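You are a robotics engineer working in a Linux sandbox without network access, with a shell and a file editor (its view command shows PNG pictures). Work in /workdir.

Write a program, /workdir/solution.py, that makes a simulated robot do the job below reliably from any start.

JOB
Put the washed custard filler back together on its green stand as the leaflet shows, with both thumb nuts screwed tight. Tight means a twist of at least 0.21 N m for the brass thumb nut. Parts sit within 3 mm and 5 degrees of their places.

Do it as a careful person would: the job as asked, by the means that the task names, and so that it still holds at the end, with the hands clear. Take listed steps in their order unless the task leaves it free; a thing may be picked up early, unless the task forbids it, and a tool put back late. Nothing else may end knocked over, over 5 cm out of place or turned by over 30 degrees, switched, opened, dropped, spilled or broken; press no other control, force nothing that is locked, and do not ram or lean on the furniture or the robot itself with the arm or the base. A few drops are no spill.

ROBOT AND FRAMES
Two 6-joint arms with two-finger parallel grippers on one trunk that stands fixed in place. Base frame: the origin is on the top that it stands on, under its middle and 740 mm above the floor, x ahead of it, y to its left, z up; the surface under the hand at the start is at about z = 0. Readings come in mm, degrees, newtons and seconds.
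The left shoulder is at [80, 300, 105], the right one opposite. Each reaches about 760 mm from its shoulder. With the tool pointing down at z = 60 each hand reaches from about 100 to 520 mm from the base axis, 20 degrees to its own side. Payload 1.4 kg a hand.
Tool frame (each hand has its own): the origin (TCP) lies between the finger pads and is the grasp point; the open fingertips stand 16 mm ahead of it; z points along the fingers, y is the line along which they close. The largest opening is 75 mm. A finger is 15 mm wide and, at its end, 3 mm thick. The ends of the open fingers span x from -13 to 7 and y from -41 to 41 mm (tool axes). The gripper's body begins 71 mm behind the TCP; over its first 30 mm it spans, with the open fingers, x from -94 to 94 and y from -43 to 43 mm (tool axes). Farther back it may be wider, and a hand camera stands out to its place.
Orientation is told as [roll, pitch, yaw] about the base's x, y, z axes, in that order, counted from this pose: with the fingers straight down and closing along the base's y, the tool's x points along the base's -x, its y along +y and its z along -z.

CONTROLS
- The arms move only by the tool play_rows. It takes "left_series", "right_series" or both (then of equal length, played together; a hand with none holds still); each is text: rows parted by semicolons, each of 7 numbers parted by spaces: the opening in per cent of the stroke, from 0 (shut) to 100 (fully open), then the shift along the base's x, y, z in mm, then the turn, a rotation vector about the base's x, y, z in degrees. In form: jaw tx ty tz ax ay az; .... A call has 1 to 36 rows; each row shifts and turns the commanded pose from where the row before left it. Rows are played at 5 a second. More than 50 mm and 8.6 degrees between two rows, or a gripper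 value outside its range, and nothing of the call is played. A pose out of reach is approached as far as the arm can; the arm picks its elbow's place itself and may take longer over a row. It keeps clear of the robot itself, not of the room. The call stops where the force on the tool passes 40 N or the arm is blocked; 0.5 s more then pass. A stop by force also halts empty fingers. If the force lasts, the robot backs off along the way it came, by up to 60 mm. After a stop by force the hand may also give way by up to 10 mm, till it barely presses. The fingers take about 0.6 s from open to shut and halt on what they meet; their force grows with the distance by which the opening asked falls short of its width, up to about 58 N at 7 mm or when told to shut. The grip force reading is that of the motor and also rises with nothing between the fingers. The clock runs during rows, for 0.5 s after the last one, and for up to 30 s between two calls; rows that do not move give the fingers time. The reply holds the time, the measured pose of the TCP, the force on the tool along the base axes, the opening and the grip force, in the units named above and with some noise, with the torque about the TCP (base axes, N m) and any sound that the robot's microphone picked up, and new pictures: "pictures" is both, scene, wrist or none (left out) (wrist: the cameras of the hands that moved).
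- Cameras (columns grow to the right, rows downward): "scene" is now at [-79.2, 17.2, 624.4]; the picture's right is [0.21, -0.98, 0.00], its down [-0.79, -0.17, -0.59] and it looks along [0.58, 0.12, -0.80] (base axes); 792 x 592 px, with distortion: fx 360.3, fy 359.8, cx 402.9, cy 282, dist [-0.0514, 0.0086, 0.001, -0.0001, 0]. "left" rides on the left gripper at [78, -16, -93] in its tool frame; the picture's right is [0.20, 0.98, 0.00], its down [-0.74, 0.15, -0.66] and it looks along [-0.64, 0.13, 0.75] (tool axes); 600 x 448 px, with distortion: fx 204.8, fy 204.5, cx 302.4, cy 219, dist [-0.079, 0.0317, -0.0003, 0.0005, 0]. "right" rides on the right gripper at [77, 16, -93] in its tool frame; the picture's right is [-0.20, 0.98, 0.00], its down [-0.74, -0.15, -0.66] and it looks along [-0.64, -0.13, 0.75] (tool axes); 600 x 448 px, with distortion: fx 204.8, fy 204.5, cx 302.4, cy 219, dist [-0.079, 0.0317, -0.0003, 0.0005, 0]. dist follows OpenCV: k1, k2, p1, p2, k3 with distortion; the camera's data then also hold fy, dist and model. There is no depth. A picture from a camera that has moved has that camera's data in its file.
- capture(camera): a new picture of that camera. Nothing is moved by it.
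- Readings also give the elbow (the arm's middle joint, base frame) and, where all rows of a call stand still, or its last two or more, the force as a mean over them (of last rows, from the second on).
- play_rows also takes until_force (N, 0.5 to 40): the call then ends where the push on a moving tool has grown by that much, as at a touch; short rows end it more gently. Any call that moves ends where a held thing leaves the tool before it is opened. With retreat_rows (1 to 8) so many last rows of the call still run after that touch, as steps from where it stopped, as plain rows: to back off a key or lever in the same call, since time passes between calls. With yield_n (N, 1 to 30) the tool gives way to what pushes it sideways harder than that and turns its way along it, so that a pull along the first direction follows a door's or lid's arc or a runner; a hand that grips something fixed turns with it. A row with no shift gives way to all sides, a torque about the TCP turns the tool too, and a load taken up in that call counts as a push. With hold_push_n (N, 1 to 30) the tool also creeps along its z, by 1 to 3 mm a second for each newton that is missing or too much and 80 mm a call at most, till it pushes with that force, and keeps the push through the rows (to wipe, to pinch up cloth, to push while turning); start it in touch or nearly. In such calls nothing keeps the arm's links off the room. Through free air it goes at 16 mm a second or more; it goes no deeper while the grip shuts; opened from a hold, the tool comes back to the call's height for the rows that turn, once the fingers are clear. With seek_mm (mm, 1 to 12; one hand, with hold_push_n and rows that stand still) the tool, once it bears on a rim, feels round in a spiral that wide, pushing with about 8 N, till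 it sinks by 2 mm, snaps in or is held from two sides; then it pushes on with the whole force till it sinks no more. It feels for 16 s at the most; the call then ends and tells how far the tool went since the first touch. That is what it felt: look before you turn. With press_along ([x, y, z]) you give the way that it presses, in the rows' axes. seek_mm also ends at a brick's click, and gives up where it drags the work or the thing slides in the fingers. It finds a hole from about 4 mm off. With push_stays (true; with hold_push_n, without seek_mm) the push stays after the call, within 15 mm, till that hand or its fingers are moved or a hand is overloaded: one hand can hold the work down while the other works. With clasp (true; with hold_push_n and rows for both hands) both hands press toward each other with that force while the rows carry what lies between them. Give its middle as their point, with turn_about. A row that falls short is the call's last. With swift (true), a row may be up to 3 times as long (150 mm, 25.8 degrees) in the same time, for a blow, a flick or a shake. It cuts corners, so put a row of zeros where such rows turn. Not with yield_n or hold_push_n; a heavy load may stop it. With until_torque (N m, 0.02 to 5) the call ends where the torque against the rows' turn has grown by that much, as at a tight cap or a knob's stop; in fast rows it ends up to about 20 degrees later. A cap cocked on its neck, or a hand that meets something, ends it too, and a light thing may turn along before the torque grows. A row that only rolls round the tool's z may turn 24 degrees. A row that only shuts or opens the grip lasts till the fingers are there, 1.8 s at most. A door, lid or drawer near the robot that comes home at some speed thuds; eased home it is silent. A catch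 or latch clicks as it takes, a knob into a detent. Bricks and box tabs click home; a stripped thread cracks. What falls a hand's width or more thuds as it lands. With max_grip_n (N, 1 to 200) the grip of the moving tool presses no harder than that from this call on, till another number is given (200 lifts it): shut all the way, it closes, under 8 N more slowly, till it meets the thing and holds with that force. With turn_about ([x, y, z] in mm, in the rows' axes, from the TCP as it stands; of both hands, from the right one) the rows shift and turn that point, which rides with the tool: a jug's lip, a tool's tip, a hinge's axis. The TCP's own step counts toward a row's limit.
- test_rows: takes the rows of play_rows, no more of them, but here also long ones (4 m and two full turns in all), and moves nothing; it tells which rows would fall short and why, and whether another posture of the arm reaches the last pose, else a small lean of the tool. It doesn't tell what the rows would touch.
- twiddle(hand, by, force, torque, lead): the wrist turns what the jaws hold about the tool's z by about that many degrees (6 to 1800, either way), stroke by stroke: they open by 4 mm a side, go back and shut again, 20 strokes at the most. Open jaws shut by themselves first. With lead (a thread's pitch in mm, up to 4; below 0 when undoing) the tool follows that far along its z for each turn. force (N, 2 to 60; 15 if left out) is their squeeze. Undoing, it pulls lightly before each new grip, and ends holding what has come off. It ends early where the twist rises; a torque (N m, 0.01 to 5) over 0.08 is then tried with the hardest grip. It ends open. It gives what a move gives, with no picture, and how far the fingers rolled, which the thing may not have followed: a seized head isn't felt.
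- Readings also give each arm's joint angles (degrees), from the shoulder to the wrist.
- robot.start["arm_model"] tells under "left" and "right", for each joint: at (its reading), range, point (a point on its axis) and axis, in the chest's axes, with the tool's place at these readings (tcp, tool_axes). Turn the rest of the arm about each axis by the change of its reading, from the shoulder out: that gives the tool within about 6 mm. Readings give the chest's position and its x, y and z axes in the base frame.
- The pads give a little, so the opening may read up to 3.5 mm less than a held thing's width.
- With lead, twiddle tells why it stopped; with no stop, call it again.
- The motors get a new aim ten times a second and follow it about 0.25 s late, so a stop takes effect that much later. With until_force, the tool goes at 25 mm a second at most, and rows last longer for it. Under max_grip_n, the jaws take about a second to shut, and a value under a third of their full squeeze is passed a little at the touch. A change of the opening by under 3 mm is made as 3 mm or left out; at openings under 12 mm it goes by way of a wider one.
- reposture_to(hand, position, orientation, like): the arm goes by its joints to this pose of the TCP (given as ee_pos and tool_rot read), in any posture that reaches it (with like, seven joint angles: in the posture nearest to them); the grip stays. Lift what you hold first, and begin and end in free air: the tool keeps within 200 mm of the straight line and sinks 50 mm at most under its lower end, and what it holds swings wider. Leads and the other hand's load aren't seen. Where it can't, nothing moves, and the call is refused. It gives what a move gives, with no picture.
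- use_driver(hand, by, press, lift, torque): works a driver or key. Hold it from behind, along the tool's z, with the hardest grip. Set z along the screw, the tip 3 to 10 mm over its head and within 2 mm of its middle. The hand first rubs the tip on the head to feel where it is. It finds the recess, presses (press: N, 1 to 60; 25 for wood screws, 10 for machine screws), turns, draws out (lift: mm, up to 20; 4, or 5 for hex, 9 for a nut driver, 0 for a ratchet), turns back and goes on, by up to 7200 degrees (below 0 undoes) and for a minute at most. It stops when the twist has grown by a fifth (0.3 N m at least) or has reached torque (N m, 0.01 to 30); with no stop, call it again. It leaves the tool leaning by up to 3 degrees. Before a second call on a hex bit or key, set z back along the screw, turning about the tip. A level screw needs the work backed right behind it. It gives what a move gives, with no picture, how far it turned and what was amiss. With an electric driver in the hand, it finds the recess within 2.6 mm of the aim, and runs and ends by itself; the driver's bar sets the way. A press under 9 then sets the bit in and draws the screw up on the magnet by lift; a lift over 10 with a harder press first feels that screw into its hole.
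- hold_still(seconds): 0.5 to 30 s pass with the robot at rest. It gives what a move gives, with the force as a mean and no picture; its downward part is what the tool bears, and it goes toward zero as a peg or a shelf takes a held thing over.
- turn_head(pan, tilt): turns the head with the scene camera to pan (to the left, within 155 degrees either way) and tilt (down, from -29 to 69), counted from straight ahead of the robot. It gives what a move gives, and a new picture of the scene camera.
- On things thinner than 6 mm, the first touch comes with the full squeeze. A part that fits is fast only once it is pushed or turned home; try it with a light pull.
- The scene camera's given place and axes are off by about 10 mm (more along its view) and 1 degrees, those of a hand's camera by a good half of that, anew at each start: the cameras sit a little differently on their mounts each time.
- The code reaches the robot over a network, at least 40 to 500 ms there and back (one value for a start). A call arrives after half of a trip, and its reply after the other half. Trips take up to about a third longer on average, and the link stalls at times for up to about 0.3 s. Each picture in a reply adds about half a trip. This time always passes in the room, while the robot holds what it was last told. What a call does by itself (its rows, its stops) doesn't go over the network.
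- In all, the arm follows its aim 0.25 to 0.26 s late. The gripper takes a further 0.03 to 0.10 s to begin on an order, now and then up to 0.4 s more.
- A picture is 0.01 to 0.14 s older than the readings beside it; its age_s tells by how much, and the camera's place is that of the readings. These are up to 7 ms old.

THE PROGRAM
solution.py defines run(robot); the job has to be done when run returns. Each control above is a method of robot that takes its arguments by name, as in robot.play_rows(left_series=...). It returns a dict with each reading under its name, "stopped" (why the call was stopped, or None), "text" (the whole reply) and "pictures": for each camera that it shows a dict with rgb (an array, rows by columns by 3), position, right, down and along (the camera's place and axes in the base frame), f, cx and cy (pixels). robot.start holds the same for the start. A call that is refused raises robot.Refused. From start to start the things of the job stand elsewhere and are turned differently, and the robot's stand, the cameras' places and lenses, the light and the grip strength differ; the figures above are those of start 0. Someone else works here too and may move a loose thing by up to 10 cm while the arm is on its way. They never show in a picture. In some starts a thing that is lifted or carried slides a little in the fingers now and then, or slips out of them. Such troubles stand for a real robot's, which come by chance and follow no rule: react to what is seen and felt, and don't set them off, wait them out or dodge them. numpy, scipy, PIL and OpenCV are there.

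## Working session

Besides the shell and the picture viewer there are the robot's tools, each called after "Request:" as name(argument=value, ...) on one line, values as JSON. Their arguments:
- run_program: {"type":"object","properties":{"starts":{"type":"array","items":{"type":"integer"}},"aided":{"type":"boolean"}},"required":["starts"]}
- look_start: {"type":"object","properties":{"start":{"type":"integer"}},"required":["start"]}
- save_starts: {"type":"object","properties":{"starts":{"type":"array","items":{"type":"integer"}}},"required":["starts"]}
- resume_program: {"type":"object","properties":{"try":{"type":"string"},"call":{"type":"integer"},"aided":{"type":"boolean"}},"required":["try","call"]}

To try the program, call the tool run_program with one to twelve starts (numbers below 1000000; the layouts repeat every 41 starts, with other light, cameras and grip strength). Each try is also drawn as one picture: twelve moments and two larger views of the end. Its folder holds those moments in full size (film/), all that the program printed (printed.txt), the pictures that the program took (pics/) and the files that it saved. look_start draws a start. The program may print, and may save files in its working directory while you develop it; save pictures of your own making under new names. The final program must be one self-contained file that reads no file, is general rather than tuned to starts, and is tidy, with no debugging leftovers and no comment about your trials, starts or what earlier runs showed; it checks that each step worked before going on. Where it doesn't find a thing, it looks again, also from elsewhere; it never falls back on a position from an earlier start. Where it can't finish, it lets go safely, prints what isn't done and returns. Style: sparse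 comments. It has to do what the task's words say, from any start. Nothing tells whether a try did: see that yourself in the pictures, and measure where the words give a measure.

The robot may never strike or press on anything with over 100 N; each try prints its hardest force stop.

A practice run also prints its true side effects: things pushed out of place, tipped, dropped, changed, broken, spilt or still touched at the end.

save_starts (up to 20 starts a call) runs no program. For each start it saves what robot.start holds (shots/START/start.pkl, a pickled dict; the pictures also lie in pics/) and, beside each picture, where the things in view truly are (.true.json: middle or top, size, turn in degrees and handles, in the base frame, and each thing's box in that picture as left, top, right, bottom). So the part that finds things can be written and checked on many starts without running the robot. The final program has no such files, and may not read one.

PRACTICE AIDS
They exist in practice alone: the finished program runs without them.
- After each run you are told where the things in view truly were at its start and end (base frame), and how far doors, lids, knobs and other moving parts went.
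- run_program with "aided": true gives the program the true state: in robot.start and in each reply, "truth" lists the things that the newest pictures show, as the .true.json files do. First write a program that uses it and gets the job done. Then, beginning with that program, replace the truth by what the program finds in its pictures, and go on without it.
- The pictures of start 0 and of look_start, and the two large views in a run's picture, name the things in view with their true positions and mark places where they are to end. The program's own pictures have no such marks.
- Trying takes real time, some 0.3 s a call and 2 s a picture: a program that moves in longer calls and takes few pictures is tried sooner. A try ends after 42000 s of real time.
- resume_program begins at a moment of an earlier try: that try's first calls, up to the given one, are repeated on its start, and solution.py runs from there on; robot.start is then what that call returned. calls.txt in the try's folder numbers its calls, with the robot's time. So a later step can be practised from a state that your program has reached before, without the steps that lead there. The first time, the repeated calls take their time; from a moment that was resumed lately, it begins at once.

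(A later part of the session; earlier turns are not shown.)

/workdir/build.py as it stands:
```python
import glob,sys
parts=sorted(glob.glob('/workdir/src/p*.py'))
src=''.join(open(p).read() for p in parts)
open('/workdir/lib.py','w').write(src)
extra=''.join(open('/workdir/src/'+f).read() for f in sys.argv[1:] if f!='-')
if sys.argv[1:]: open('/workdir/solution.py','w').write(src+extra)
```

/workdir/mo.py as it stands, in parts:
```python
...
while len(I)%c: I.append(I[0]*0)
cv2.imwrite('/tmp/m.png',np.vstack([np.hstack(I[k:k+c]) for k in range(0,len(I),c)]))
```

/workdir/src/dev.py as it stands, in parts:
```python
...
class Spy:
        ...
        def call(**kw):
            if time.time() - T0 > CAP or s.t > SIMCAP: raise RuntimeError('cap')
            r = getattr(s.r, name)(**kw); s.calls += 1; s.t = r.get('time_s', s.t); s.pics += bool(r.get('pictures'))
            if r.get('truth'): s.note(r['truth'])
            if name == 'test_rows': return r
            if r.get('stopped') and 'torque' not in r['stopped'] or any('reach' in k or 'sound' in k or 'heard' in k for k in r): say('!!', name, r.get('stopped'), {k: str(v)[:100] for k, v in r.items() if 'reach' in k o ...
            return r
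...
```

```bash
cd /workdir && python build.py - && python lint.py && wc solution.py && grep -n -i "open(\|pickle\|truth\|debug\|dev\b\|trial\|earlier run\|start [0-9]\|imwrite\|TODO\|import " solution.py; grep -n "#" solution.py | cut -c1-170; sed -n 1,30p solution.py
```

```text
unused globals set()
attrs never set ['cost', 'simplices', 'width', 'OPEN', 'start', 'SLACK', 'search', 'STIFFNESS', 'Refused', 'turn_head', 'DRIFT', 'STAND', 'entry', 'play_rows', 'test_rows', 'SAG', 'FRICTION', 'catch', 'equations', 'CENTRES', 'SCENE', 'groups']
attrs never read ['force']
long lines 0
  2604  16211 126705 solution.py
6:import re
7:from collections import namedtuple
8:from functools import lru_cache
9:from itertools import chain, islice, permutations, product, takewhile
11:import cv2
12:import numpy as np
13:from scipy.spatial import ConvexHull
14:from scipy.spatial.transform import Rotation
20:# ---------------------------------------------------------------- poses
83:# ---------------------------------------------------------------- kinematics
132:# ---------------------------------------------------------------- shapes
276:# Each row: which finger (0 is the body), then both ends of an edge of the right gripper.
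285:# Sections of a finger: z, its x range, its thickness.
317:# The room round an arm's foot that the robot's guard keeps the hand out of.
331:# ---------------------------------------------------------------- vision
333:# log red/green, log blue/green and log brightness against the table: middle, then half width.
488:        # A flat part seen edge-on would match any pair of lines.
610:# ---------------------------------------------------------------- calibration
693:# ---------------------------------------------------------------- arms
711:    # Degrees without load, and per N m of the arm's own weight.
972:# ---------------------------------------------------------------- what is where
974:# Kind: how many, height of its foot, height and size of its coloured patch, least edge and colour match.
983:# How far each kind is tipped over in the ways that it can come to rest.
988:# What a match counts for when the part is not where and how such parts are put out to dry.
1401:# ---------------------------------------------------------------- planning
1404:# Width in the fingers, how low they reach on it, their squeeze, how far off its guides still catch it, and
1405:# the height of its foot where it meets them, where it is let go and where it sits.
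1421:# How far parts may be tipped when they are put down, and the tilts that some of them then sink to.
1425:# Room left to the robot's own body: what its guard always accepts, and the least that it may.
1830:# ---------------------------------------------------------------- moving and looking
2013:# ---------------------------------------------------------------- the job
"""Puts the custard filler together on its stand.

Parts are found by fitting their outlines to the pictures. The stand doubles as the gauge by
which the errors of arms and cameras are learned. Units are mm and degrees throughout.
"""
import re
from collections import namedtuple
from functools import lru_cache
from itertools import chain, islice, permutations, product, takewhile

import cv2
import numpy as np
from scipy.spatial import ConvexHull
from scipy.spatial.transform import Rotation

RNG = np.random.default_rng(0)
UP = np.array([0., 0., 1.])


# ---------------------------------------------------------------- poses

def pose(p=(0, 0, 0), R=np.eye(3)):
    M = np.eye(4)
    M[:3, :3], M[:3, 3] = R, p
    return M


def inverse(M):
    return pose(-M[:3, :3].T @ M[:3, 3], M[:3, :3].T)
```

Request:
run_program(starts=[2050,2051,2052,2053,2054,2055,2056,2057,2058,2059,2060,2061])

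```text
start 2050: the program ran to its end; ended at 1582 s after 579 calls; force stops 0; side effects: none; picture: runs/089_start2050/film.png
truly, at the start (base frame, mm): custard filler stand middle [315.0, 50.0, 84.0], turned -90.0 degrees; white nozzle middle [408.0, 368.0, 26.0], turned 17.0 degrees; white nozzle middle [209.0, 99.0, 26.0], turned -172.0 degrees; white nozzle middle [131.0, 104.0, 26.0], turned -152.0 degrees; blue gasket middle [255.0, -260.0, 18.0], turned -90.0 degrees; red valve middle [245.0, 420.0, 42.0], turned -90.0 degrees; red valve middle [245.0, 350.0, 42.0], turned -90.0 degrees; red valve middle [245.0, 280.0, 42.0], turned -90.0 degrees; amber barrel middle [355.0, 473.0, 31.0], turned 30.0 degrees; amber barrel middle [208.0, 32.0, 31.0], turned 175.0 degrees; amber barrel middle [167.0, 487.0, 31.0], turned -76.0 degrees; clamp plate middle [345.0, -260.0, 19.0], turned -90.0 degrees; wooden push bar middle [460.0, -266.0, 21.0], turned 52.0 degrees; black piston middle [490.0, -60.0, 44.0], turned -4.0 degrees; black piston middle [452.0, 250.0, 44.0], turned -57.0 degrees; black piston middle [461.0, 91.0, 44.0], turned 20.0 degrees
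truly, at the end (base frame, mm): custard filler stand middle [315.0, 50.0, 84.0], turned -90.0 degrees; blue gasket middle [315.0, 50.0, 82.0], turned -90.0 degrees; amber barrel middle [314.0, 126.0, 115.0], turned -30.0 degrees; amber barrel middle [314.0, -26.0, 115.0], turned 160.0 degrees; amber barrel middle [315.0, 50.0, 115.0], turned 149.0 degrees; clamp plate middle [315.0, 51.0, 149.0], turned -90.0 degrees; wooden push bar middle [315.0, 50.0, 197.0], turned 90.0 degrees; black piston middle [314.0, -25.0, 162.0], turned 12.0 degrees; black piston middle [315.0, 51.0, 163.0], turned -76.0 degrees; black piston middle [314.0, 127.0, 163.0], turned 50.0 degrees; brass thumb nut middle [315.0, 172.0, 160.0], turned 54.0 degrees; brass thumb nut middle [315.0, -72.0, 160.0], turned -53.0 degrees
the piston is not in the fingers
The filler is together and both nuts are tight.

start 2051: the program ran to its end; ended at 1602 s after 666 calls; force stops 0; side effects: none; picture: runs/089_start2051/film.png
truly, at the start (base frame, mm): custard filler stand middle [292.0, -48.0, 84.0], turned -91.0 degrees; white nozzle middle [113.0, 49.0, 26.0], turned 99.0 degrees; white nozzle middle [277.0, 525.0, 13.0], turned 39.0 degrees; blue gasket middle [255.0, -360.0, 18.0], turned -90.0 degrees; red valve middle [245.0, 320.0, 42.0], turned -90.0 degrees; red valve middle [245.0, 250.0, 42.0], turned -90.0 degrees; red valve middle [245.0, 180.0, 42.0], turned -90.0 degrees; amber barrel middle [143.0, 225.0, 31.0], turned 39.0 degrees; amber barrel middle [532.0, 378.0, 31.0], turned 48.0 degrees; amber barrel middle [461.0, 158.0, 31.0], turned 75.0 degrees; clamp plate middle [345.0, -360.0, 19.0], turned -90.0 degrees; wooden push bar middle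 [425.0, -210.0, 9.0], turned 75.0 degrees; black piston middle [450.0, -44.0, 44.0], turned -107.0 degrees; black piston middle [457.0, 36.0, 44.0], turned 154.0 degrees; black piston middle [152.0, -172.0, 44.0], turned 22.0 degrees; brass thumb nut middle [181.0, 39.0, 9.0], turned -82.0 degrees
truly, at the end (base frame, mm): custard filler stand middle [292.0, -48.0, 84.0], turned -91.0 degrees; blue gasket middle [292.0, -48.0, 82.0], turned 89.0 degrees; amber barrel middle [291.0, -124.0, 115.0], turned 96.0 degrees; amber barrel middle [293.0, -48.0, 115.0], turned -30.0 degrees; amber barrel middle [293.0, 29.0, 115.0], turned 43.0 degrees; clamp plate middle [293.0, -47.0, 149.0], turned 89.0 degrees; wooden push bar middle [292.0, -48.0, 197.0], turned 89.0 degrees; black piston middle [293.0, 29.0, 162.0], turned -93.0 degrees; black piston middle [293.0, -48.0, 162.0], turned 153.0 degrees; black piston middle [291.0, -124.0, 163.0], turned 51.0 degrees; brass thumb nut middle [294.0, 74.0, 160.0], turned -114.0 degrees; brass thumb nut middle [290.0, -170.0, 160.0], turned 54.0 degrees
The filler is together and both nuts are tight.

start 2052: the program ran to its end; ended at 1649 s after 746 calls; force stops 0; side effects: none; picture: runs/089_start2052/film.png
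truly, at the start (base frame, mm): custard filler stand middle [357.0, 86.0, 84.0], turned -92.0 degrees; white nozzle middle [233.0, 226.0, 26.0], turned 178.0 degrees; white nozzle middle [151.0, 276.0, 26.0], turned -92.0 degrees; white nozzle middle [153.0, 427.0, 26.0], turned 143.0 degrees; blue gasket middle [305.0, -210.0, 18.0], turned -90.0 degrees; red valve middle [295.0, 470.0, 42.0], turned -90.0 degrees; red valve middle [295.0, 400.0, 42.0], turned -90.0 degrees; red valve middle [295.0, 330.0, 42.0], turned -90.0 degrees; amber barrel middle [523.0, 273.0, 31.0], turned 100.0 degrees; amber barrel middle [408.0, 291.0, 31.0], turned 145.0 degrees; amber barrel middle [164.0, 549.0, 31.0], turned 98.0 degrees; clamp plate middle [395.0, -210.0, 19.0], turned -90.0 degrees; wooden push bar middle [549.0, -74.0, 9.0], turned 88.0 degrees; black piston middle [154.0, 171.0, 44.0], turned 138.0 degrees; black piston middle [534.0, 140.0, 44.0], turned -143.0 degrees; black piston middle [122.0, -38.0, 44.0], turned 20.0 degrees
truly, at the end (base frame, mm): custard filler stand middle [357.0, 86.0, 84.0], turned -92.0 degrees; blue gasket middle [357.0, 86.0, 82.0], turned -92.0 degrees; amber barrel middle [356.0, 86.0, 115.0], turned 68.0 degrees; amber barrel middle [360.0, 163.0, 115.0], turned 98.0 degrees; amber barrel middle [353.0, 11.0, 115.0], turned -25.0 degrees; clamp plate middle [356.0, 87.0, 149.0], turned -92.0 degrees; wooden push bar middle [357.0, 87.0, 197.0], turned 88.0 degrees; black piston middle [353.0, 10.0, 162.0], turned 91.0 degrees; black piston middle [360.0, 163.0, 162.0], turned -117.0 degrees; black piston middle [356.0, 86.0, 162.0], turned 62.0 degrees; brass thumb nut middle [362.0, 208.0, 160.0], turned -83.0 degrees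; brass thumb nut middle [352.0, -36.0, 160.0], turned 105.0 degrees
The filler is together and both nuts are tight.

start 2053: the program ran to its end; ended at 1705 s after 611 calls; force stops 0; side effects: none; picture: runs/089_start2053/film.png
truly, at the start (base frame, mm): custard filler stand middle [367.0, 4.0, 84.0], turned -89.0 degrees; white nozzle middle [193.0, 185.0, 26.0], turned -61.0 degrees; white nozzle middle [482.0, 168.0, 26.0], turned -133.0 degrees; white nozzle middle [477.0, 8.0, 26.0], turned -113.0 degrees; blue gasket middle [305.0, -310.0, 18.0], turned -90.0 degrees; red valve middle [295.0, 370.0, 42.0], turned -90.0 degrees; red valve middle [295.0, 300.0, 42.0], turned -90.0 degrees; red valve middle [295.0, 230.0, 42.0], turned -90.0 degrees; amber barrel middle [433.0, 472.0, 31.0], turned 68.0 degrees; amber barrel middle [539.0, 359.0, 31.0], turned -7.0 degrees; amber barrel middle [216.0, 396.0, 31.0], turned 10.0 degrees; clamp plate middle [395.0, -310.0, 19.0], turned -90.0 degrees; wooden push bar middle [209.0, -228.0, 9.0], turned -56.0 degrees; black piston middle [459.0, 290.0, 44.0], turned -104.0 degrees; black piston middle [116.0, 87.0, 44.0], turned 50.0 degrees; black piston middle [162.0, -35.0, 44.0], turned 66.0 degrees
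truly, at the end (base frame, mm): custard filler stand middle [367.0, 4.0, 84.0], turned -89.0 degrees; blue gasket middle [366.0, 4.0, 82.0], turned 91.0 degrees; amber barrel middle [366.0, 4.0, 115.0], turned 24.0 degrees; amber barrel middle [368.0, -71.0, 115.0], turned -66.0 degrees; amber barrel middle [364.0, 81.0, 115.0], turned -95.0 degrees; clamp plate middle [366.0, 4.0, 149.0], turned 91.0 degrees; wooden push bar middle [366.0, 5.0, 197.0], turned -88.0 degrees; black piston middle [363.0, 81.0, 163.0], turned -109.0 degrees; black piston middle [366.0, 5.0, 162.0], turned 22.0 degrees; black piston middle [368.0, -71.0, 162.0], turned 22.0 degrees; brass thumb nut middle [369.0, -118.0, 160.0], turned 15.0 degrees; brass thumb nut middle [364.0, 126.0, 160.0], turned 95.0 degrees
the piston is not in the fingers
The filler is together and both nuts are tight.

start 2054: the program ran to its end; ended at 2072 s after 820 calls; force stops 0; side effects: none; picture: runs/089_start2054/film.png
truly, at the start (base frame, mm): custard filler stand middle [363.0, -105.0, 84.0], turned -96.0 degrees; white nozzle middle [304.0, 380.0, 26.0], turned 108.0 degrees; white nozzle middle [185.0, -102.0, 26.0], turned -83.0 degrees; white nozzle middle [148.0, -6.0, 26.0], turned 125.0 degrees; blue gasket middle [305.0, -410.0, 18.0], turned -90.0 degrees; red valve middle [295.0, 270.0, 42.0], turned -90.0 degrees; red valve middle [295.0, 200.0, 42.0], turned -90.0 degrees; red valve middle [295.0, 130.0, 42.0], turned -90.0 degrees; amber barrel middle [516.0, 145.0, 31.0], turned -49.0 degrees; amber barrel middle [483.0, 314.0, 31.0], turned -112.0 degrees; amber barrel middle [414.0, 117.0, 31.0], turned 33.0 degrees; clamp plate middle [395.0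, -410.0, 19.0], turned -90.0 degrees; wooden push bar middle [546.0, -452.0, 20.0], turned -6.0 degrees; black piston middle [516.0, -39.0, 44.0], turned 119.0 degrees; black piston middle [533.0, -315.0, 44.0], turned -117.0 degrees; black piston middle [495.0, -179.0, 44.0], turned -37.0 degrees
truly, at the end (base frame, mm): custard filler stand middle [363.0, -105.0, 84.0], turned -96.0 degrees; blue gasket middle [363.0, -105.0, 82.0], turned 84.0 degrees; amber barrel middle [363.0, -105.0, 115.0], turned -86.0 degrees; amber barrel middle [355.0, -182.0, 115.0], turned -179.0 degrees; amber barrel middle [372.0, -28.0, 115.0], turned -19.0 degrees; clamp plate middle [363.0, -105.0, 149.0], turned -96.0 degrees; wooden push bar middle [363.0, -105.0, 197.0], turned 84.0 degrees; black piston middle [363.0, -105.0, 162.0], turned 98.0 degrees; black piston middle [372.0, -28.0, 162.0], turned -80.0 degrees; black piston middle [354.0, -181.0, 162.0], turned -73.0 degrees; brass thumb nut middle [349.0, -226.0, 160.0], turned 22.0 degrees; brass thumb nut middle [377.0, 17.0, 160.0], turned 88.0 degrees
the plate does not go in
the plate does not go in
The filler is together and both nuts are tight.

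start 2055: the program ran to its end; ended at 1636 s after 663 calls; force stops 0; side effects: none; picture: runs/089_start2055/film.png
truly, at the start (base frame, mm): custard filler stand middle [363.0, -80.0, 84.0], turned -83.0 degrees; white nozzle middle [272.0, 320.0, 26.0], turned 9.0 degrees; white nozzle middle [523.0, 111.0, 26.0], turned -87.0 degrees; white nozzle middle [172.0, 212.0, 26.0], turned -100.0 degrees; blue gasket middle [305.0, -410.0, 18.0], turned -90.0 degrees; red valve middle [295.0, 270.0, 42.0], turned -90.0 degrees; red valve middle [295.0, 200.0, 42.0], turned -90.0 degrees; red valve middle [295.0, 130.0, 42.0], turned -90.0 degrees; amber barrel middle [454.0, 262.0, 31.0], turned -55.0 degrees; amber barrel middle [161.0, -4.0, 31.0], turned 7.0 degrees; amber barrel middle [338.0, 359.0, 31.0], turned 129.0 degrees; clamp plate middle [395.0, -410.0, 19.0], turned -90.0 degrees; wooden push bar middle [534.0, -420.0, 20.0], turned -142.0 degrees; black piston middle [492.0, -150.0, 44.0], turned -108.0 degrees; black piston middle [493.0, -285.0, 44.0], turned 105.0 degrees; black piston middle [230.0, -249.0, 44.0], turned 3.0 degrees
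truly, at the end (base frame, mm): custard filler stand middle [362.0, -80.0, 84.0], turned -83.0 degrees; blue gasket middle [362.0, -80.0, 82.0], turned -83.0 degrees; amber barrel middle [352.0, -6.0, 115.0], turned -109.0 degrees; amber barrel middle [372.0, -156.0, 115.0], turned -16.0 degrees; amber barrel middle [361.0, -81.0, 115.0], turned 57.0 degrees; clamp plate middle [363.0, -80.0, 149.0], turned 97.0 degrees; wooden push bar middle [361.0, -82.0, 197.0], turned -83.0 degrees; black piston middle [371.0, -157.0, 163.0], turned -143.0 degrees; black piston middle [352.0, -6.0, 162.0], turned 157.0 degrees; black piston middle [361.0, -81.0, 163.0], turned 70.0 degrees; brass thumb nut middle [347.0, 41.0, 160.0], turned 170.0 degrees; brass thumb nut middle [378.0, -201.0, 160.0], turned -47.0 degrees
the nut is not in the fingers
the piston is not right down
The filler is together and both nuts are tight.

start 2056: the program ran to its end; ended at 1418 s after 539 calls; force stops 0; side effects: none; picture: runs/089_start2056/film.png
truly, at the start (base frame, mm): custard filler stand middle [365.0, 200.0, 84.0], turned -90.0 degrees; white nozzle middle [422.0, 428.0, 26.0], turned 77.0 degrees; white nozzle middle [229.0, 407.0, 26.0], turned -180.0 degrees; white nozzle middle [321.0, 684.0, 26.0], turned 118.0 degrees; blue gasket middle [305.0, -110.0, 18.0], turned -90.0 degrees; red valve middle [295.0, 570.0, 42.0], turned -90.0 degrees; red valve middle [295.0, 500.0, 42.0], turned -90.0 degrees; red valve middle [295.0, 430.0, 42.0], turned -90.0 degrees; amber barrel middle [437.0, 593.0, 31.0], turned 86.0 degrees; amber barrel middle [229.0, 330.0, 31.0], turned 39.0 degrees; amber barrel middle [468.0, 332.0, 31.0], turned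 52.0 degrees; clamp plate middle [395.0, -110.0, 19.0], turned -90.0 degrees; wooden push bar middle [468.0, 53.0, 9.0], turned 84.0 degrees; black piston middle [456.0, 526.0, 44.0], turned 127.0 degrees; black piston middle [231.0, 176.0, 44.0], turned 16.0 degrees; black piston middle [147.0, 149.0, 44.0], turned 83.0 degrees
truly, at the end (base frame, mm): custard filler stand middle [365.0, 200.0, 84.0], turned -90.0 degrees; blue gasket middle [365.0, 199.0, 82.0], turned -90.0 degrees; amber barrel middle [366.0, 125.0, 115.0], turned -4.0 degrees; amber barrel middle [365.0, 200.0, 115.0], turned -22.0 degrees; amber barrel middle [364.0, 277.0, 115.0], turned -9.0 degrees; clamp plate middle [366.0, 200.0, 149.0], turned -90.0 degrees; wooden push bar middle [364.0, 200.0, 197.0], turned 90.0 degrees; black piston middle [364.0, 276.0, 162.0], turned 97.0 degrees; black piston middle [365.0, 124.0, 162.0], turned 1.0 degrees; black piston middle [365.0, 200.0, 162.0], turned 83.0 degrees; brass thumb nut middle [365.0, 78.0, 160.0], turned -92.0 degrees; brass thumb nut middle [365.0, 322.0, 160.0], turned 172.0 degrees
The filler is together and both nuts are tight.

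start 2057: the program ran to its end; ended at 2253 s after 937 calls; force stops 0; side effects: none; picture: runs/089_start2057/film.png
truly, at the start (base frame, mm): custard filler stand middle [315.0, 250.0, 84.0], turned -90.0 degrees; white nozzle middle [304.0, 688.0, 26.0], turned 98.0 degrees; white nozzle middle [481.0, 613.0, 26.0], turned -173.0 degrees; white nozzle middle [298.0, 433.0, 26.0], turned -172.0 degrees; blue gasket middle [255.0, -60.0, 18.0], turned -90.0 degrees; red valve middle [245.0, 620.0, 42.0], turned -90.0 degrees; red valve middle [245.0, 550.0, 42.0], turned -90.0 degrees; red valve middle [245.0, 480.0, 42.0], turned -90.0 degrees; amber barrel middle [71.0, 486.0, 31.0], turned -107.0 degrees; amber barrel middle [369.0, 463.0, 31.0], turned -176.0 degrees; amber barrel middle [550.0, 490.0, 31.0], turned 35.0 degrees; clamp plate middle [345.0, -60.0, 19.0], turned -90.0 degrees; wooden push bar middle [470.0, -124.0, 9.0], turned 42.0 degrees; black piston middle [433.0, 191.0, 44.0], turned -89.0 degrees; black piston middle [176.0, 216.0, 44.0], turned -161.0 degrees; black piston middle [168.0, 368.0, 44.0], turned 50.0 degrees
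truly, at the end (base frame, mm): custard filler stand middle [315.0, 250.0, 84.0], turned -90.0 degrees; blue gasket middle [315.0, 250.0, 82.0], turned -90.0 degrees; amber barrel middle [315.0, 251.0, 115.0], turned 118.0 degrees; amber barrel middle [314.0, 326.0, 115.0], turned 109.0 degrees; amber barrel middle [314.0, 175.0, 115.0], turned 34.0 degrees; clamp plate middle [315.0, 251.0, 149.0], turned -90.0 degrees; wooden push bar middle [314.0, 250.0, 197.0], turned 90.0 degrees; black piston middle [315.0, 174.0, 162.0], turned -44.0 degrees; black piston middle [315.0, 251.0, 162.0], turned 171.0 degrees; black piston middle [314.0, 326.0, 162.0], turned -112.0 degrees; brass thumb nut middle [315.0, 372.0, 160.0], turned 161.0 degrees; brass thumb nut middle [315.0, 128.0, 160.0], turned -26.0 degrees
the nozzle cannot be taken as planned
the nozzle is not where it was
the nozzle is not where it was
the nut is not in the fingers
the piston is not in the fingers
the left hand has met something
the bar does not go in
The filler is together and both nuts are tight.

start 2058: the program ran to its end; ended at 2581 s after 1090 calls; force stops 0; side effects: none; picture: runs/089_start2058/film.png
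truly, at the start (base frame, mm): custard filler stand middle [277.0, -158.0, 84.0], turned -175.0 degrees; white nozzle middle [83.0, 153.0, 26.0], turned -104.0 degrees; white nozzle middle [543.0, 11.0, 26.0], turned 174.0 degrees; white nozzle middle [387.0, 76.0, 13.0], turned -56.0 degrees; blue gasket middle [305.0, -410.0, 18.0], turned -90.0 degrees; red valve middle [295.0, 270.0, 42.0], turned -90.0 degrees; red valve middle [295.0, 200.0, 42.0], turned -90.0 degrees; red valve middle [295.0, 130.0, 42.0], turned -90.0 degrees; amber barrel middle [399.0, 359.0, 31.0], turned -28.0 degrees; amber barrel middle [579.0, 169.0, 31.0], turned 169.0 degrees; amber barrel middle [150.0, 45.0, 31.0], turned -55.0 degrees; clamp plate middle [395.0, -410.0, 19.0], turned -90.0 degrees; wooden push bar middle [558.0, -466.0, 9.0], turned -168.0 degrees; black piston middle [531.0, -186.0, 44.0], turned 20.0 degrees; black piston middle [208.0, -299.0, 44.0], turned -40.0 degrees; black piston middle [469.0, -86.0, 44.0], turned 0.0 degrees
truly, at the end (base frame, mm): custard filler stand middle [277.0, -158.0, 84.0], turned -175.0 degrees; blue gasket middle [277.0, -158.0, 82.0], turned 5.0 degrees; amber barrel middle [352.0, -152.0, 115.0], turned -159.0 degrees; amber barrel middle [201.0, -164.0, 115.0], turned 174.0 degrees; amber barrel middle [276.0, -158.0, 115.0], turned -80.0 degrees; clamp plate middle [277.0, -157.0, 149.0], turned 5.0 degrees; wooden push bar middle [276.0, -158.0, 197.0], turned -175.0 degrees; black piston middle [352.0, -151.0, 162.0], turned 26.0 degrees; black piston middle [276.0, -159.0, 162.0], turned -92.0 degrees; black piston middle [200.0, -164.0, 162.0], turned -24.0 degrees; brass thumb nut middle [156.0, -169.0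, 160.0], turned -105.0 degrees; brass thumb nut middle [399.0, -147.0, 160.0], turned -6.0 degrees
the barrel is not in the fingers
the plate does not go in
no place to put the plate down
no place to put the plate down
no place to put the plate down
no place to put the plate down
the piston is not in the fingers
The filler is together and both nuts are tight.

start 2059: the program ran to its end; ended at 1571 s after 704 calls; force stops 0; side effects: none; picture: runs/089_start2059/film.png
truly, at the start (base frame, mm): custard filler stand middle [315.0, -50.0, 84.0], turned -90.0 degrees; white nozzle middle [28.0, 168.0, 26.0], turned -4.0 degrees; white nozzle middle [491.0, -70.0, 26.0], turned 156.0 degrees; blue gasket middle [255.0, -360.0, 18.0], turned -90.0 degrees; red valve middle [245.0, 320.0, 42.0], turned -90.0 degrees; red valve middle [245.0, 250.0, 42.0], turned -90.0 degrees; red valve middle [245.0, 180.0, 42.0], turned -90.0 degrees; amber barrel middle [461.0, 209.0, 31.0], turned 61.0 degrees; amber barrel middle [210.0, 129.0, 31.0], turned 1.0 degrees; amber barrel middle [109.0, -87.0, 31.0], turned 80.0 degrees; clamp plate middle [345.0, -360.0, 19.0], turned -90.0 degrees; wooden push bar middle [412.0, -247.0, 19.0], turned 95.0 degrees; black piston middle [447.0, 285.0, 44.0], turned -93.0 degrees; black piston middle [208.0, -134.0, 44.0], turned 154.0 degrees; black piston middle [180.0, 25.0, 44.0], turned -73.0 degrees; brass thumb nut middle [115.0, 82.0, 9.0], turned -109.0 degrees
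truly, at the end (base frame, mm): custard filler stand middle [315.0, -50.0, 84.0], turned -90.0 degrees; blue gasket middle [315.0, -50.0, 82.0], turned 90.0 degrees; amber barrel middle [315.0, -50.0, 115.0], turned 31.0 degrees; amber barrel middle [315.0, -127.0, 115.0], turned -29.0 degrees; amber barrel middle [315.0, 27.0, 115.0], turned 95.0 degrees; clamp plate middle [315.0, -49.0, 149.0], turned 90.0 degrees; wooden push bar middle [315.0, -50.0, 197.0], turned 90.0 degrees; black piston middle [315.0, -50.0, 162.0], turned -154.0 degrees; black piston middle [315.0, 27.0, 162.0], turned -178.0 degrees; black piston middle [315.0, -126.0, 162.0], turned -104.0 degrees; brass thumb nut middle [315.0, -172.0, 160.0], turned -175.0 degrees; brass thumb nut middle [315.0, 72.0, 160.0], turned -99.0 degrees
the nozzle is not where it was
The filler is together and both nuts are tight.

start 2060: the program ran to its end; ended at 1993 s after 814 calls; force stops 0; side effects: none; picture: runs/089_start2060/film.png
truly, at the start (base frame, mm): custard filler stand middle [360.0, 226.0, 84.0], turned -91.0 degrees; white nozzle middle [520.0, 541.0, 26.0], turned 104.0 degrees; white nozzle middle [466.0, 356.0, 26.0], turned 73.0 degrees; white nozzle middle [229.0, 377.0, 26.0], turned 22.0 degrees; blue gasket middle [190.0, 15.0, 2.0], turned -70.0 degrees; red valve middle [295.0, 570.0, 42.0], turned -90.0 degrees; red valve middle [295.0, 500.0, 42.0], turned -90.0 degrees; red valve middle [295.0, 430.0, 42.0], turned -90.0 degrees; amber barrel middle [555.0, 657.0, 31.0], turned -22.0 degrees; amber barrel middle [350.0, 680.0, 31.0], turned 99.0 degrees; amber barrel middle [434.0, 465.0, 31.0], turned 61.0 degrees; clamp plate middle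 [395.0, -110.0, 19.0], turned -90.0 degrees; wooden push bar middle [109.0, 97.0, 9.0], turned -76.0 degrees; black piston middle [232.0, 274.0, 44.0], turned 79.0 degrees; black piston middle [583.0, -73.0, 44.0], turned -167.0 degrees; black piston middle [494.0, 49.0, 44.0], turned -54.0 degrees
truly, at the end (base frame, mm): custard filler stand middle [360.0, 226.0, 84.0], turned -91.0 degrees; white nozzle middle [358.0, 150.0, 73.0], turned 17.0 degrees; white nozzle middle [360.0, 226.0, 74.0], turned 40.0 degrees; blue gasket middle [360.0, 226.0, 82.0], turned -92.0 degrees; amber barrel middle [358.0, 151.0, 115.0], turned -83.0 degrees; amber barrel middle [360.0, 227.0, 115.0], turned 8.0 degrees; amber barrel middle [361.0, 302.0, 115.0], turned -15.0 degrees; clamp plate middle [360.0, 226.0, 149.0], turned -91.0 degrees; wooden push bar middle [359.0, 225.0, 197.0], turned -91.0 degrees; black piston middle [360.0, 226.0, 162.0], turned 32.0 degrees; black piston middle [358.0, 150.0, 162.0], turned -139.0 degrees; black piston middle [360.0, 302.0, 162.0], turned -55.0 degrees; brass thumb nut middle [363.0, 348.0, 160.0], turned -25.0 degrees; brass thumb nut middle [357.0, 104.0, 160.0], turned 83.0 degrees
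the nozzle is not where it was
the piston is not in the fingers
The filler is together and both nuts are tight.

start 2061: the program ran to its end; ended at 1736 s after 625 calls; force stops 0; side effects: none; picture: runs/089_start2061/film.png
truly, at the start (base frame, mm): custard filler stand middle [365.0, 0.0, 84.0], turned -90.0 degrees; white nozzle middle [487.0, 387.0, 26.0], turned -149.0 degrees; white nozzle middle [150.0, 271.0, 26.0], turned 5.0 degrees; white nozzle middle [177.0, -22.0, 26.0], turned -28.0 degrees; blue gasket middle [305.0, -310.0, 18.0], turned -90.0 degrees; red valve middle [295.0, 370.0, 42.0], turned -90.0 degrees; red valve middle [295.0, 300.0, 42.0], turned -90.0 degrees; red valve middle [295.0, 230.0, 42.0], turned -90.0 degrees; amber barrel middle [459.0, 312.0, 31.0], turned 38.0 degrees; amber barrel middle [439.0, 235.0, 31.0], turned -117.0 degrees; amber barrel middle [215.0, 274.0, 31.0], turned -166.0 degrees; clamp plate middle [395.0, -310.0, 19.0], turned -90.0 degrees; wooden push bar middle [544.0, -266.0, 9.0], turned -91.0 degrees; black piston middle [484.0, -206.0, 44.0], turned -114.0 degrees; black piston middle [513.0, -123.0, 44.0], turned 13.0 degrees; black piston middle [266.0, 22.0, 44.0], turned -73.0 degrees
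truly, at the end (base frame, mm): custard filler stand middle [365.0, 0.0, 84.0], turned -90.0 degrees; blue gasket middle [365.0, 0.0, 82.0], turned 90.0 degrees; amber barrel middle [365.0, -75.0, 115.0], turned -7.0 degrees; amber barrel middle [364.0, 1.0, 115.0], turned -149.0 degrees; amber barrel middle [365.0, 76.0, 115.0], turned 119.0 degrees; clamp plate middle [365.0, 0.0, 149.0], turned 90.0 degrees; wooden push bar middle [364.0, 1.0, 197.0], turned -90.0 degrees; black piston middle [364.0, 1.0, 162.0], turned -84.0 degrees; black piston middle [365.0, -75.0, 162.0], turned 13.0 degrees; black piston middle [365.0, 77.0, 162.0], turned -44.0 degrees; brass thumb nut middle [365.0, -122.0, 160.0], turned -17.0 degrees; brass thumb nut middle [365.0, 122.0, 160.0], turned -93.0 degrees
the nozzle is not in the fingers
the bar is not in the fingers
the left arm was stopped: it fell short
The filler is together and both nuts are tight.
```

```bash
cd /workdir && cp solution.py final_089.py; ls runs/089_start2054/pics | grep png | tr '\n' ' ' | sed 's/.png//g; s/_right/r/g; s/_left/l/g; s/_scene/s/g'; echo; ls runs/089_start2058/pics | grep png | tr '\n' ' ' | sed 's/.png//g; s/_right/r/g; s/_left/l/g; s/_scene/s/g'; cat runs/089_start2054/pics/000_left.json
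```

```text
000l 000r 000s 004s 005l 007l 008l 010l 011l 015r 016r 018r 019r 021r 024s 025r 028r 037r 038r 041r 042r 044r 045r 051r 053r 054r 056r 059r 068r 072r 078r 084r 085r 087r 093r 099r 102r 113r 115l 118l 126l 133l 135r 137r 139r 146r 152r 154l 157l 164l 173l 175l 177l 185l 191l 192l 195l 202l 209l 210l 211l 213l 221l 229l 230l 232l 237l 245l 247r 249r 256r 257r 258r 261r 263r 264r 267r 268r 269r 272r 273r 274r 277r 279r 280r 283r 284r 285r 287r 288r 289r 291r 292r 293r 295r 297r 298r 301r 302r 303r 306r 307r 308r 310r 311r 312r 314r 316r 317r 319r 320r 321r 324r 325r 326r 329r 336r 338r 340r 346r 347r 350r 351r 352r 356r 357r 358r 360r 361r 362r 365r 366r 367r 369r 370r 371r 373r 375r 376r 379r 380r 381r 384r 385r 386r 388r 389r 390r 392r 393r 394r 398r 399r 400r 402r 403r 404r 407r 408r 409r 412r 413r 414r 419r 425r 428r 430r 435r 436r 438r 440r 441r 444r 445r 446r 448r 449r 450r 453r 454r 455r 457r 458r 459r 462r 463r 465r 466r 469r 483l 485l 492l 500l 519l 524l 530l 537l 539r 542r 547r 551r 555r 562r 564r 565r 620r 623r 685r 687r 688r 747r 749r 750r 757r 759r 769r 770r 772r 779r 791r 794r 808r 809r 811r 817r 832r 833r 835r 843r 848r 857r 858r 860r 866r 867r 868r 870r 879r 881s 
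000l 000r 000s 005s 006l 008l 009l 011l 012l 016r 020r 023r 024r 026r 030s 031l 034r 037r 043r 045r 046r 049r 050r 052r 053r 060r 062r 071r 073r 081r 088r 090r 1025l 1028r 1043r 1046l 1047l 1054l 1056r 1058r 1065r 1075r 1076r 1078r 1083r 1095r 1097l 1099l 1100l 1105l 1112l 1114l 1115l 1129l 1131r 1133r 1140r 1141r 1142r 1145r 114r 1153r 1155s 116r 121r 127r 132r 134r 136r 143r 150r 151r 152r 154r 160r 167r 169l 171l 172l 180l 186l 187l 189l 194l 202l 279l 284l 289l 296l 297l 299l 307l 311l 313s 314l 315l 317l 319l 326l 335l 336l 338l 339l 344l 350l 356l 358r 361r 362r 368r 369r 370r 373r 374r 376r 378r 379r 380r 382r 383r 384r 386r 387r 388r 391r 392r 393r 396r 397r 398r 401r 402r 403r 406r 407r 408r 410r 411r 412r 415r 416r 417r 419r 420r 421r 423r 424r 425r 428r 429r 430r 432r 434r 435r 438r 439r 445r 447r 449r 454r 456r 457r 459r 460r 461r 463r 464r 465r 467r 468r 469r 471r 472r 473r 475r 477r 478r 480r 481r 482r 484r 485r 486r 488r 489r 490r 492r 493r 494r 496r 497r 498r 502r 503r 504r 506r 507r 508r 511r 512r 513r 515r 516r 517r 520r 521r 522r 524r 525r 527r 530r 531r 532r 534r 535r 536r 539r 540r 541r 544r 545r 546r 548r 549r 550r 552r 554r 555r 557r 558r 559r 562r 563r 564r 566r 567r 568r 570r 571r 572r 575r 576r 577r 579r 580r 581r 585r 586r 587r 590r 591r 592r 594r 595r 596r 598r 599r 600r 603r 604r 605r 608r 609r 610r 612r 614r 615r 618r 619r 620r 623r 624r 625r 627r 628r 629r 631r 632r 633r 635r 636r 637r 640r 641r 642r 644r 646r 647r 649r 650r 651r 653r 654r 655r 658r 659r 660r 662r 663r 664r 666r 667r 668r 670r 671r 672r 674r 675r 676r 678r 680r 681r 683r 684r 685r 688r 689r 690r 692r 693r 694r 696r 697r 698r 701r 702r 703r 705r 706r 707r 710r 711r 712r 716r 717r 718r 720r 721r 722r 728r 730s 731r 732r 734r 739r 740r 741r 743r 744r 746r 747r 748r 750r 751r 752r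 755r 785r 787r 792r 798r 811r 815r 821r 828r 831l 833l 905l 909r 910r 971r 974l 975l {"position": [322.7, 278.3, 210.2], "right": [-0.2056, 0.9786, -0.0105], "down": [0.7459, 0.1636, 0.6457], "along": [0.6336, 0.125, -0.7636], "f": 204.8, "cx": 302.4, "cy": 219.0, "fy": 204.5, "dist": [-0.079, 0.0317, -0.0003, 0.0005, 0], "model": "radial", "age_s": 0.109}
```

View /workdir/runs/089_start2058/film.png

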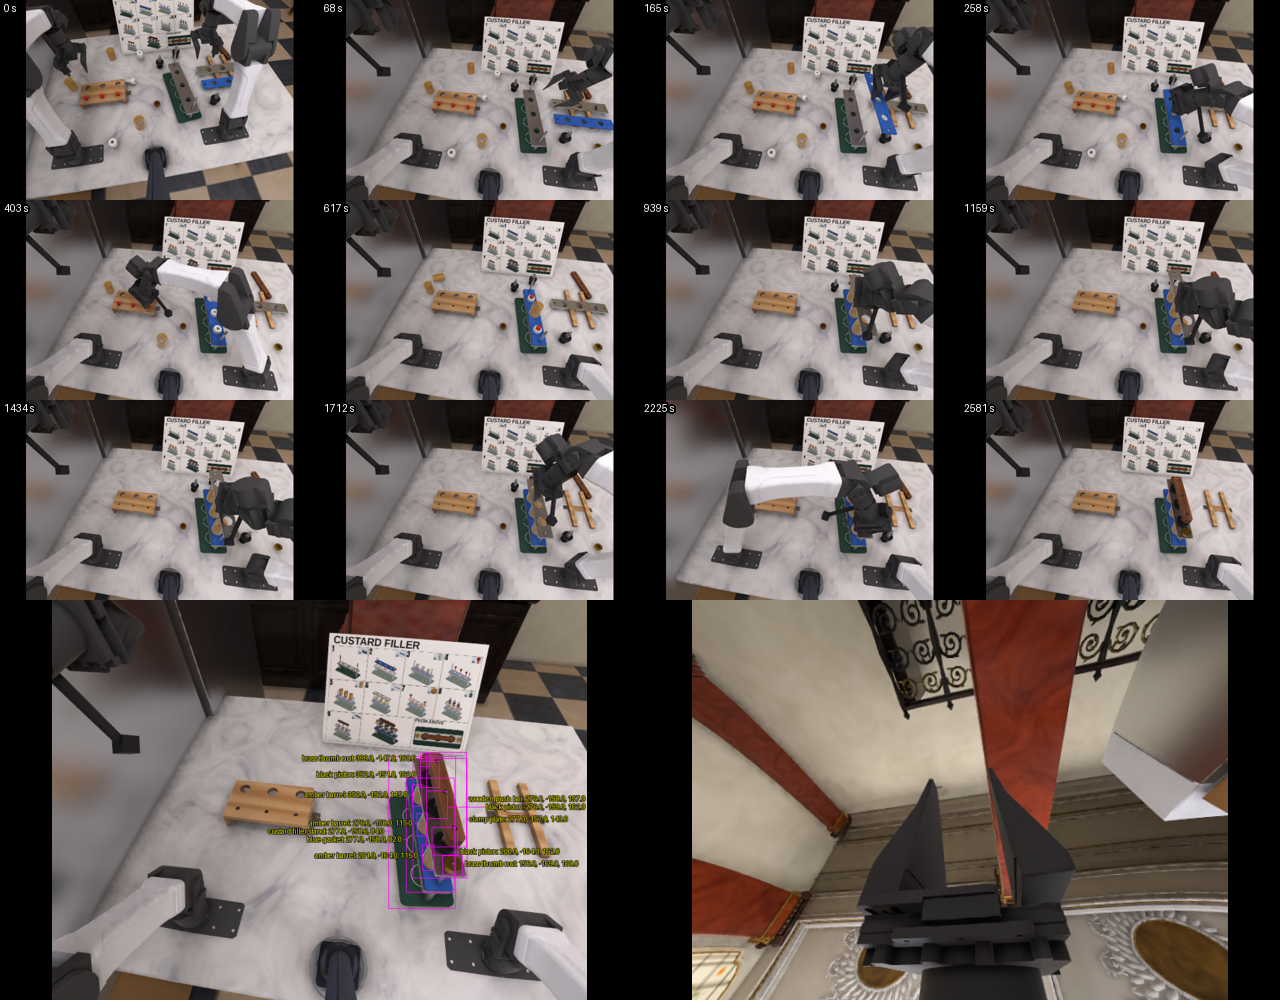

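```bash
cd /workdir && cat > pm.py <<'EOF'
"""pm.py RUN cols call...: montage of raw pictures"""
import cv2,glob,numpy as np,sys
c=int(sys.argv[2]); I=[]
for n in sys.argv[3:]:
    f=sorted(glob.glob('/workdir/runs/%s/pics/%03d_*.png'%(sys.argv[1],int(n))))[0]
    im=cv2.resize(cv2.imread(f),(640,478),interpolation=cv2.INTER_CUBIC); cv2.putText(im,f.split('/')[-1],(5,18),0,.55,(0,255,0),1); I.append(im)
while len(I)%c: I.append(I[0]*0)
cv2.imwrite('/tmp/m.png',np.vstack([np.hstack(I[k:k+c]) for k in range(0,len(I),c)]))
EOF
python pm.py 089_start2058 3 368 369 370 373 435 457 459 460 722; cp /tmp/m.png /tmp/m1.png; python pm.py 089_start2054 3 256 257 258 261 263 326 352 436 466
```

```text
(no output)
```

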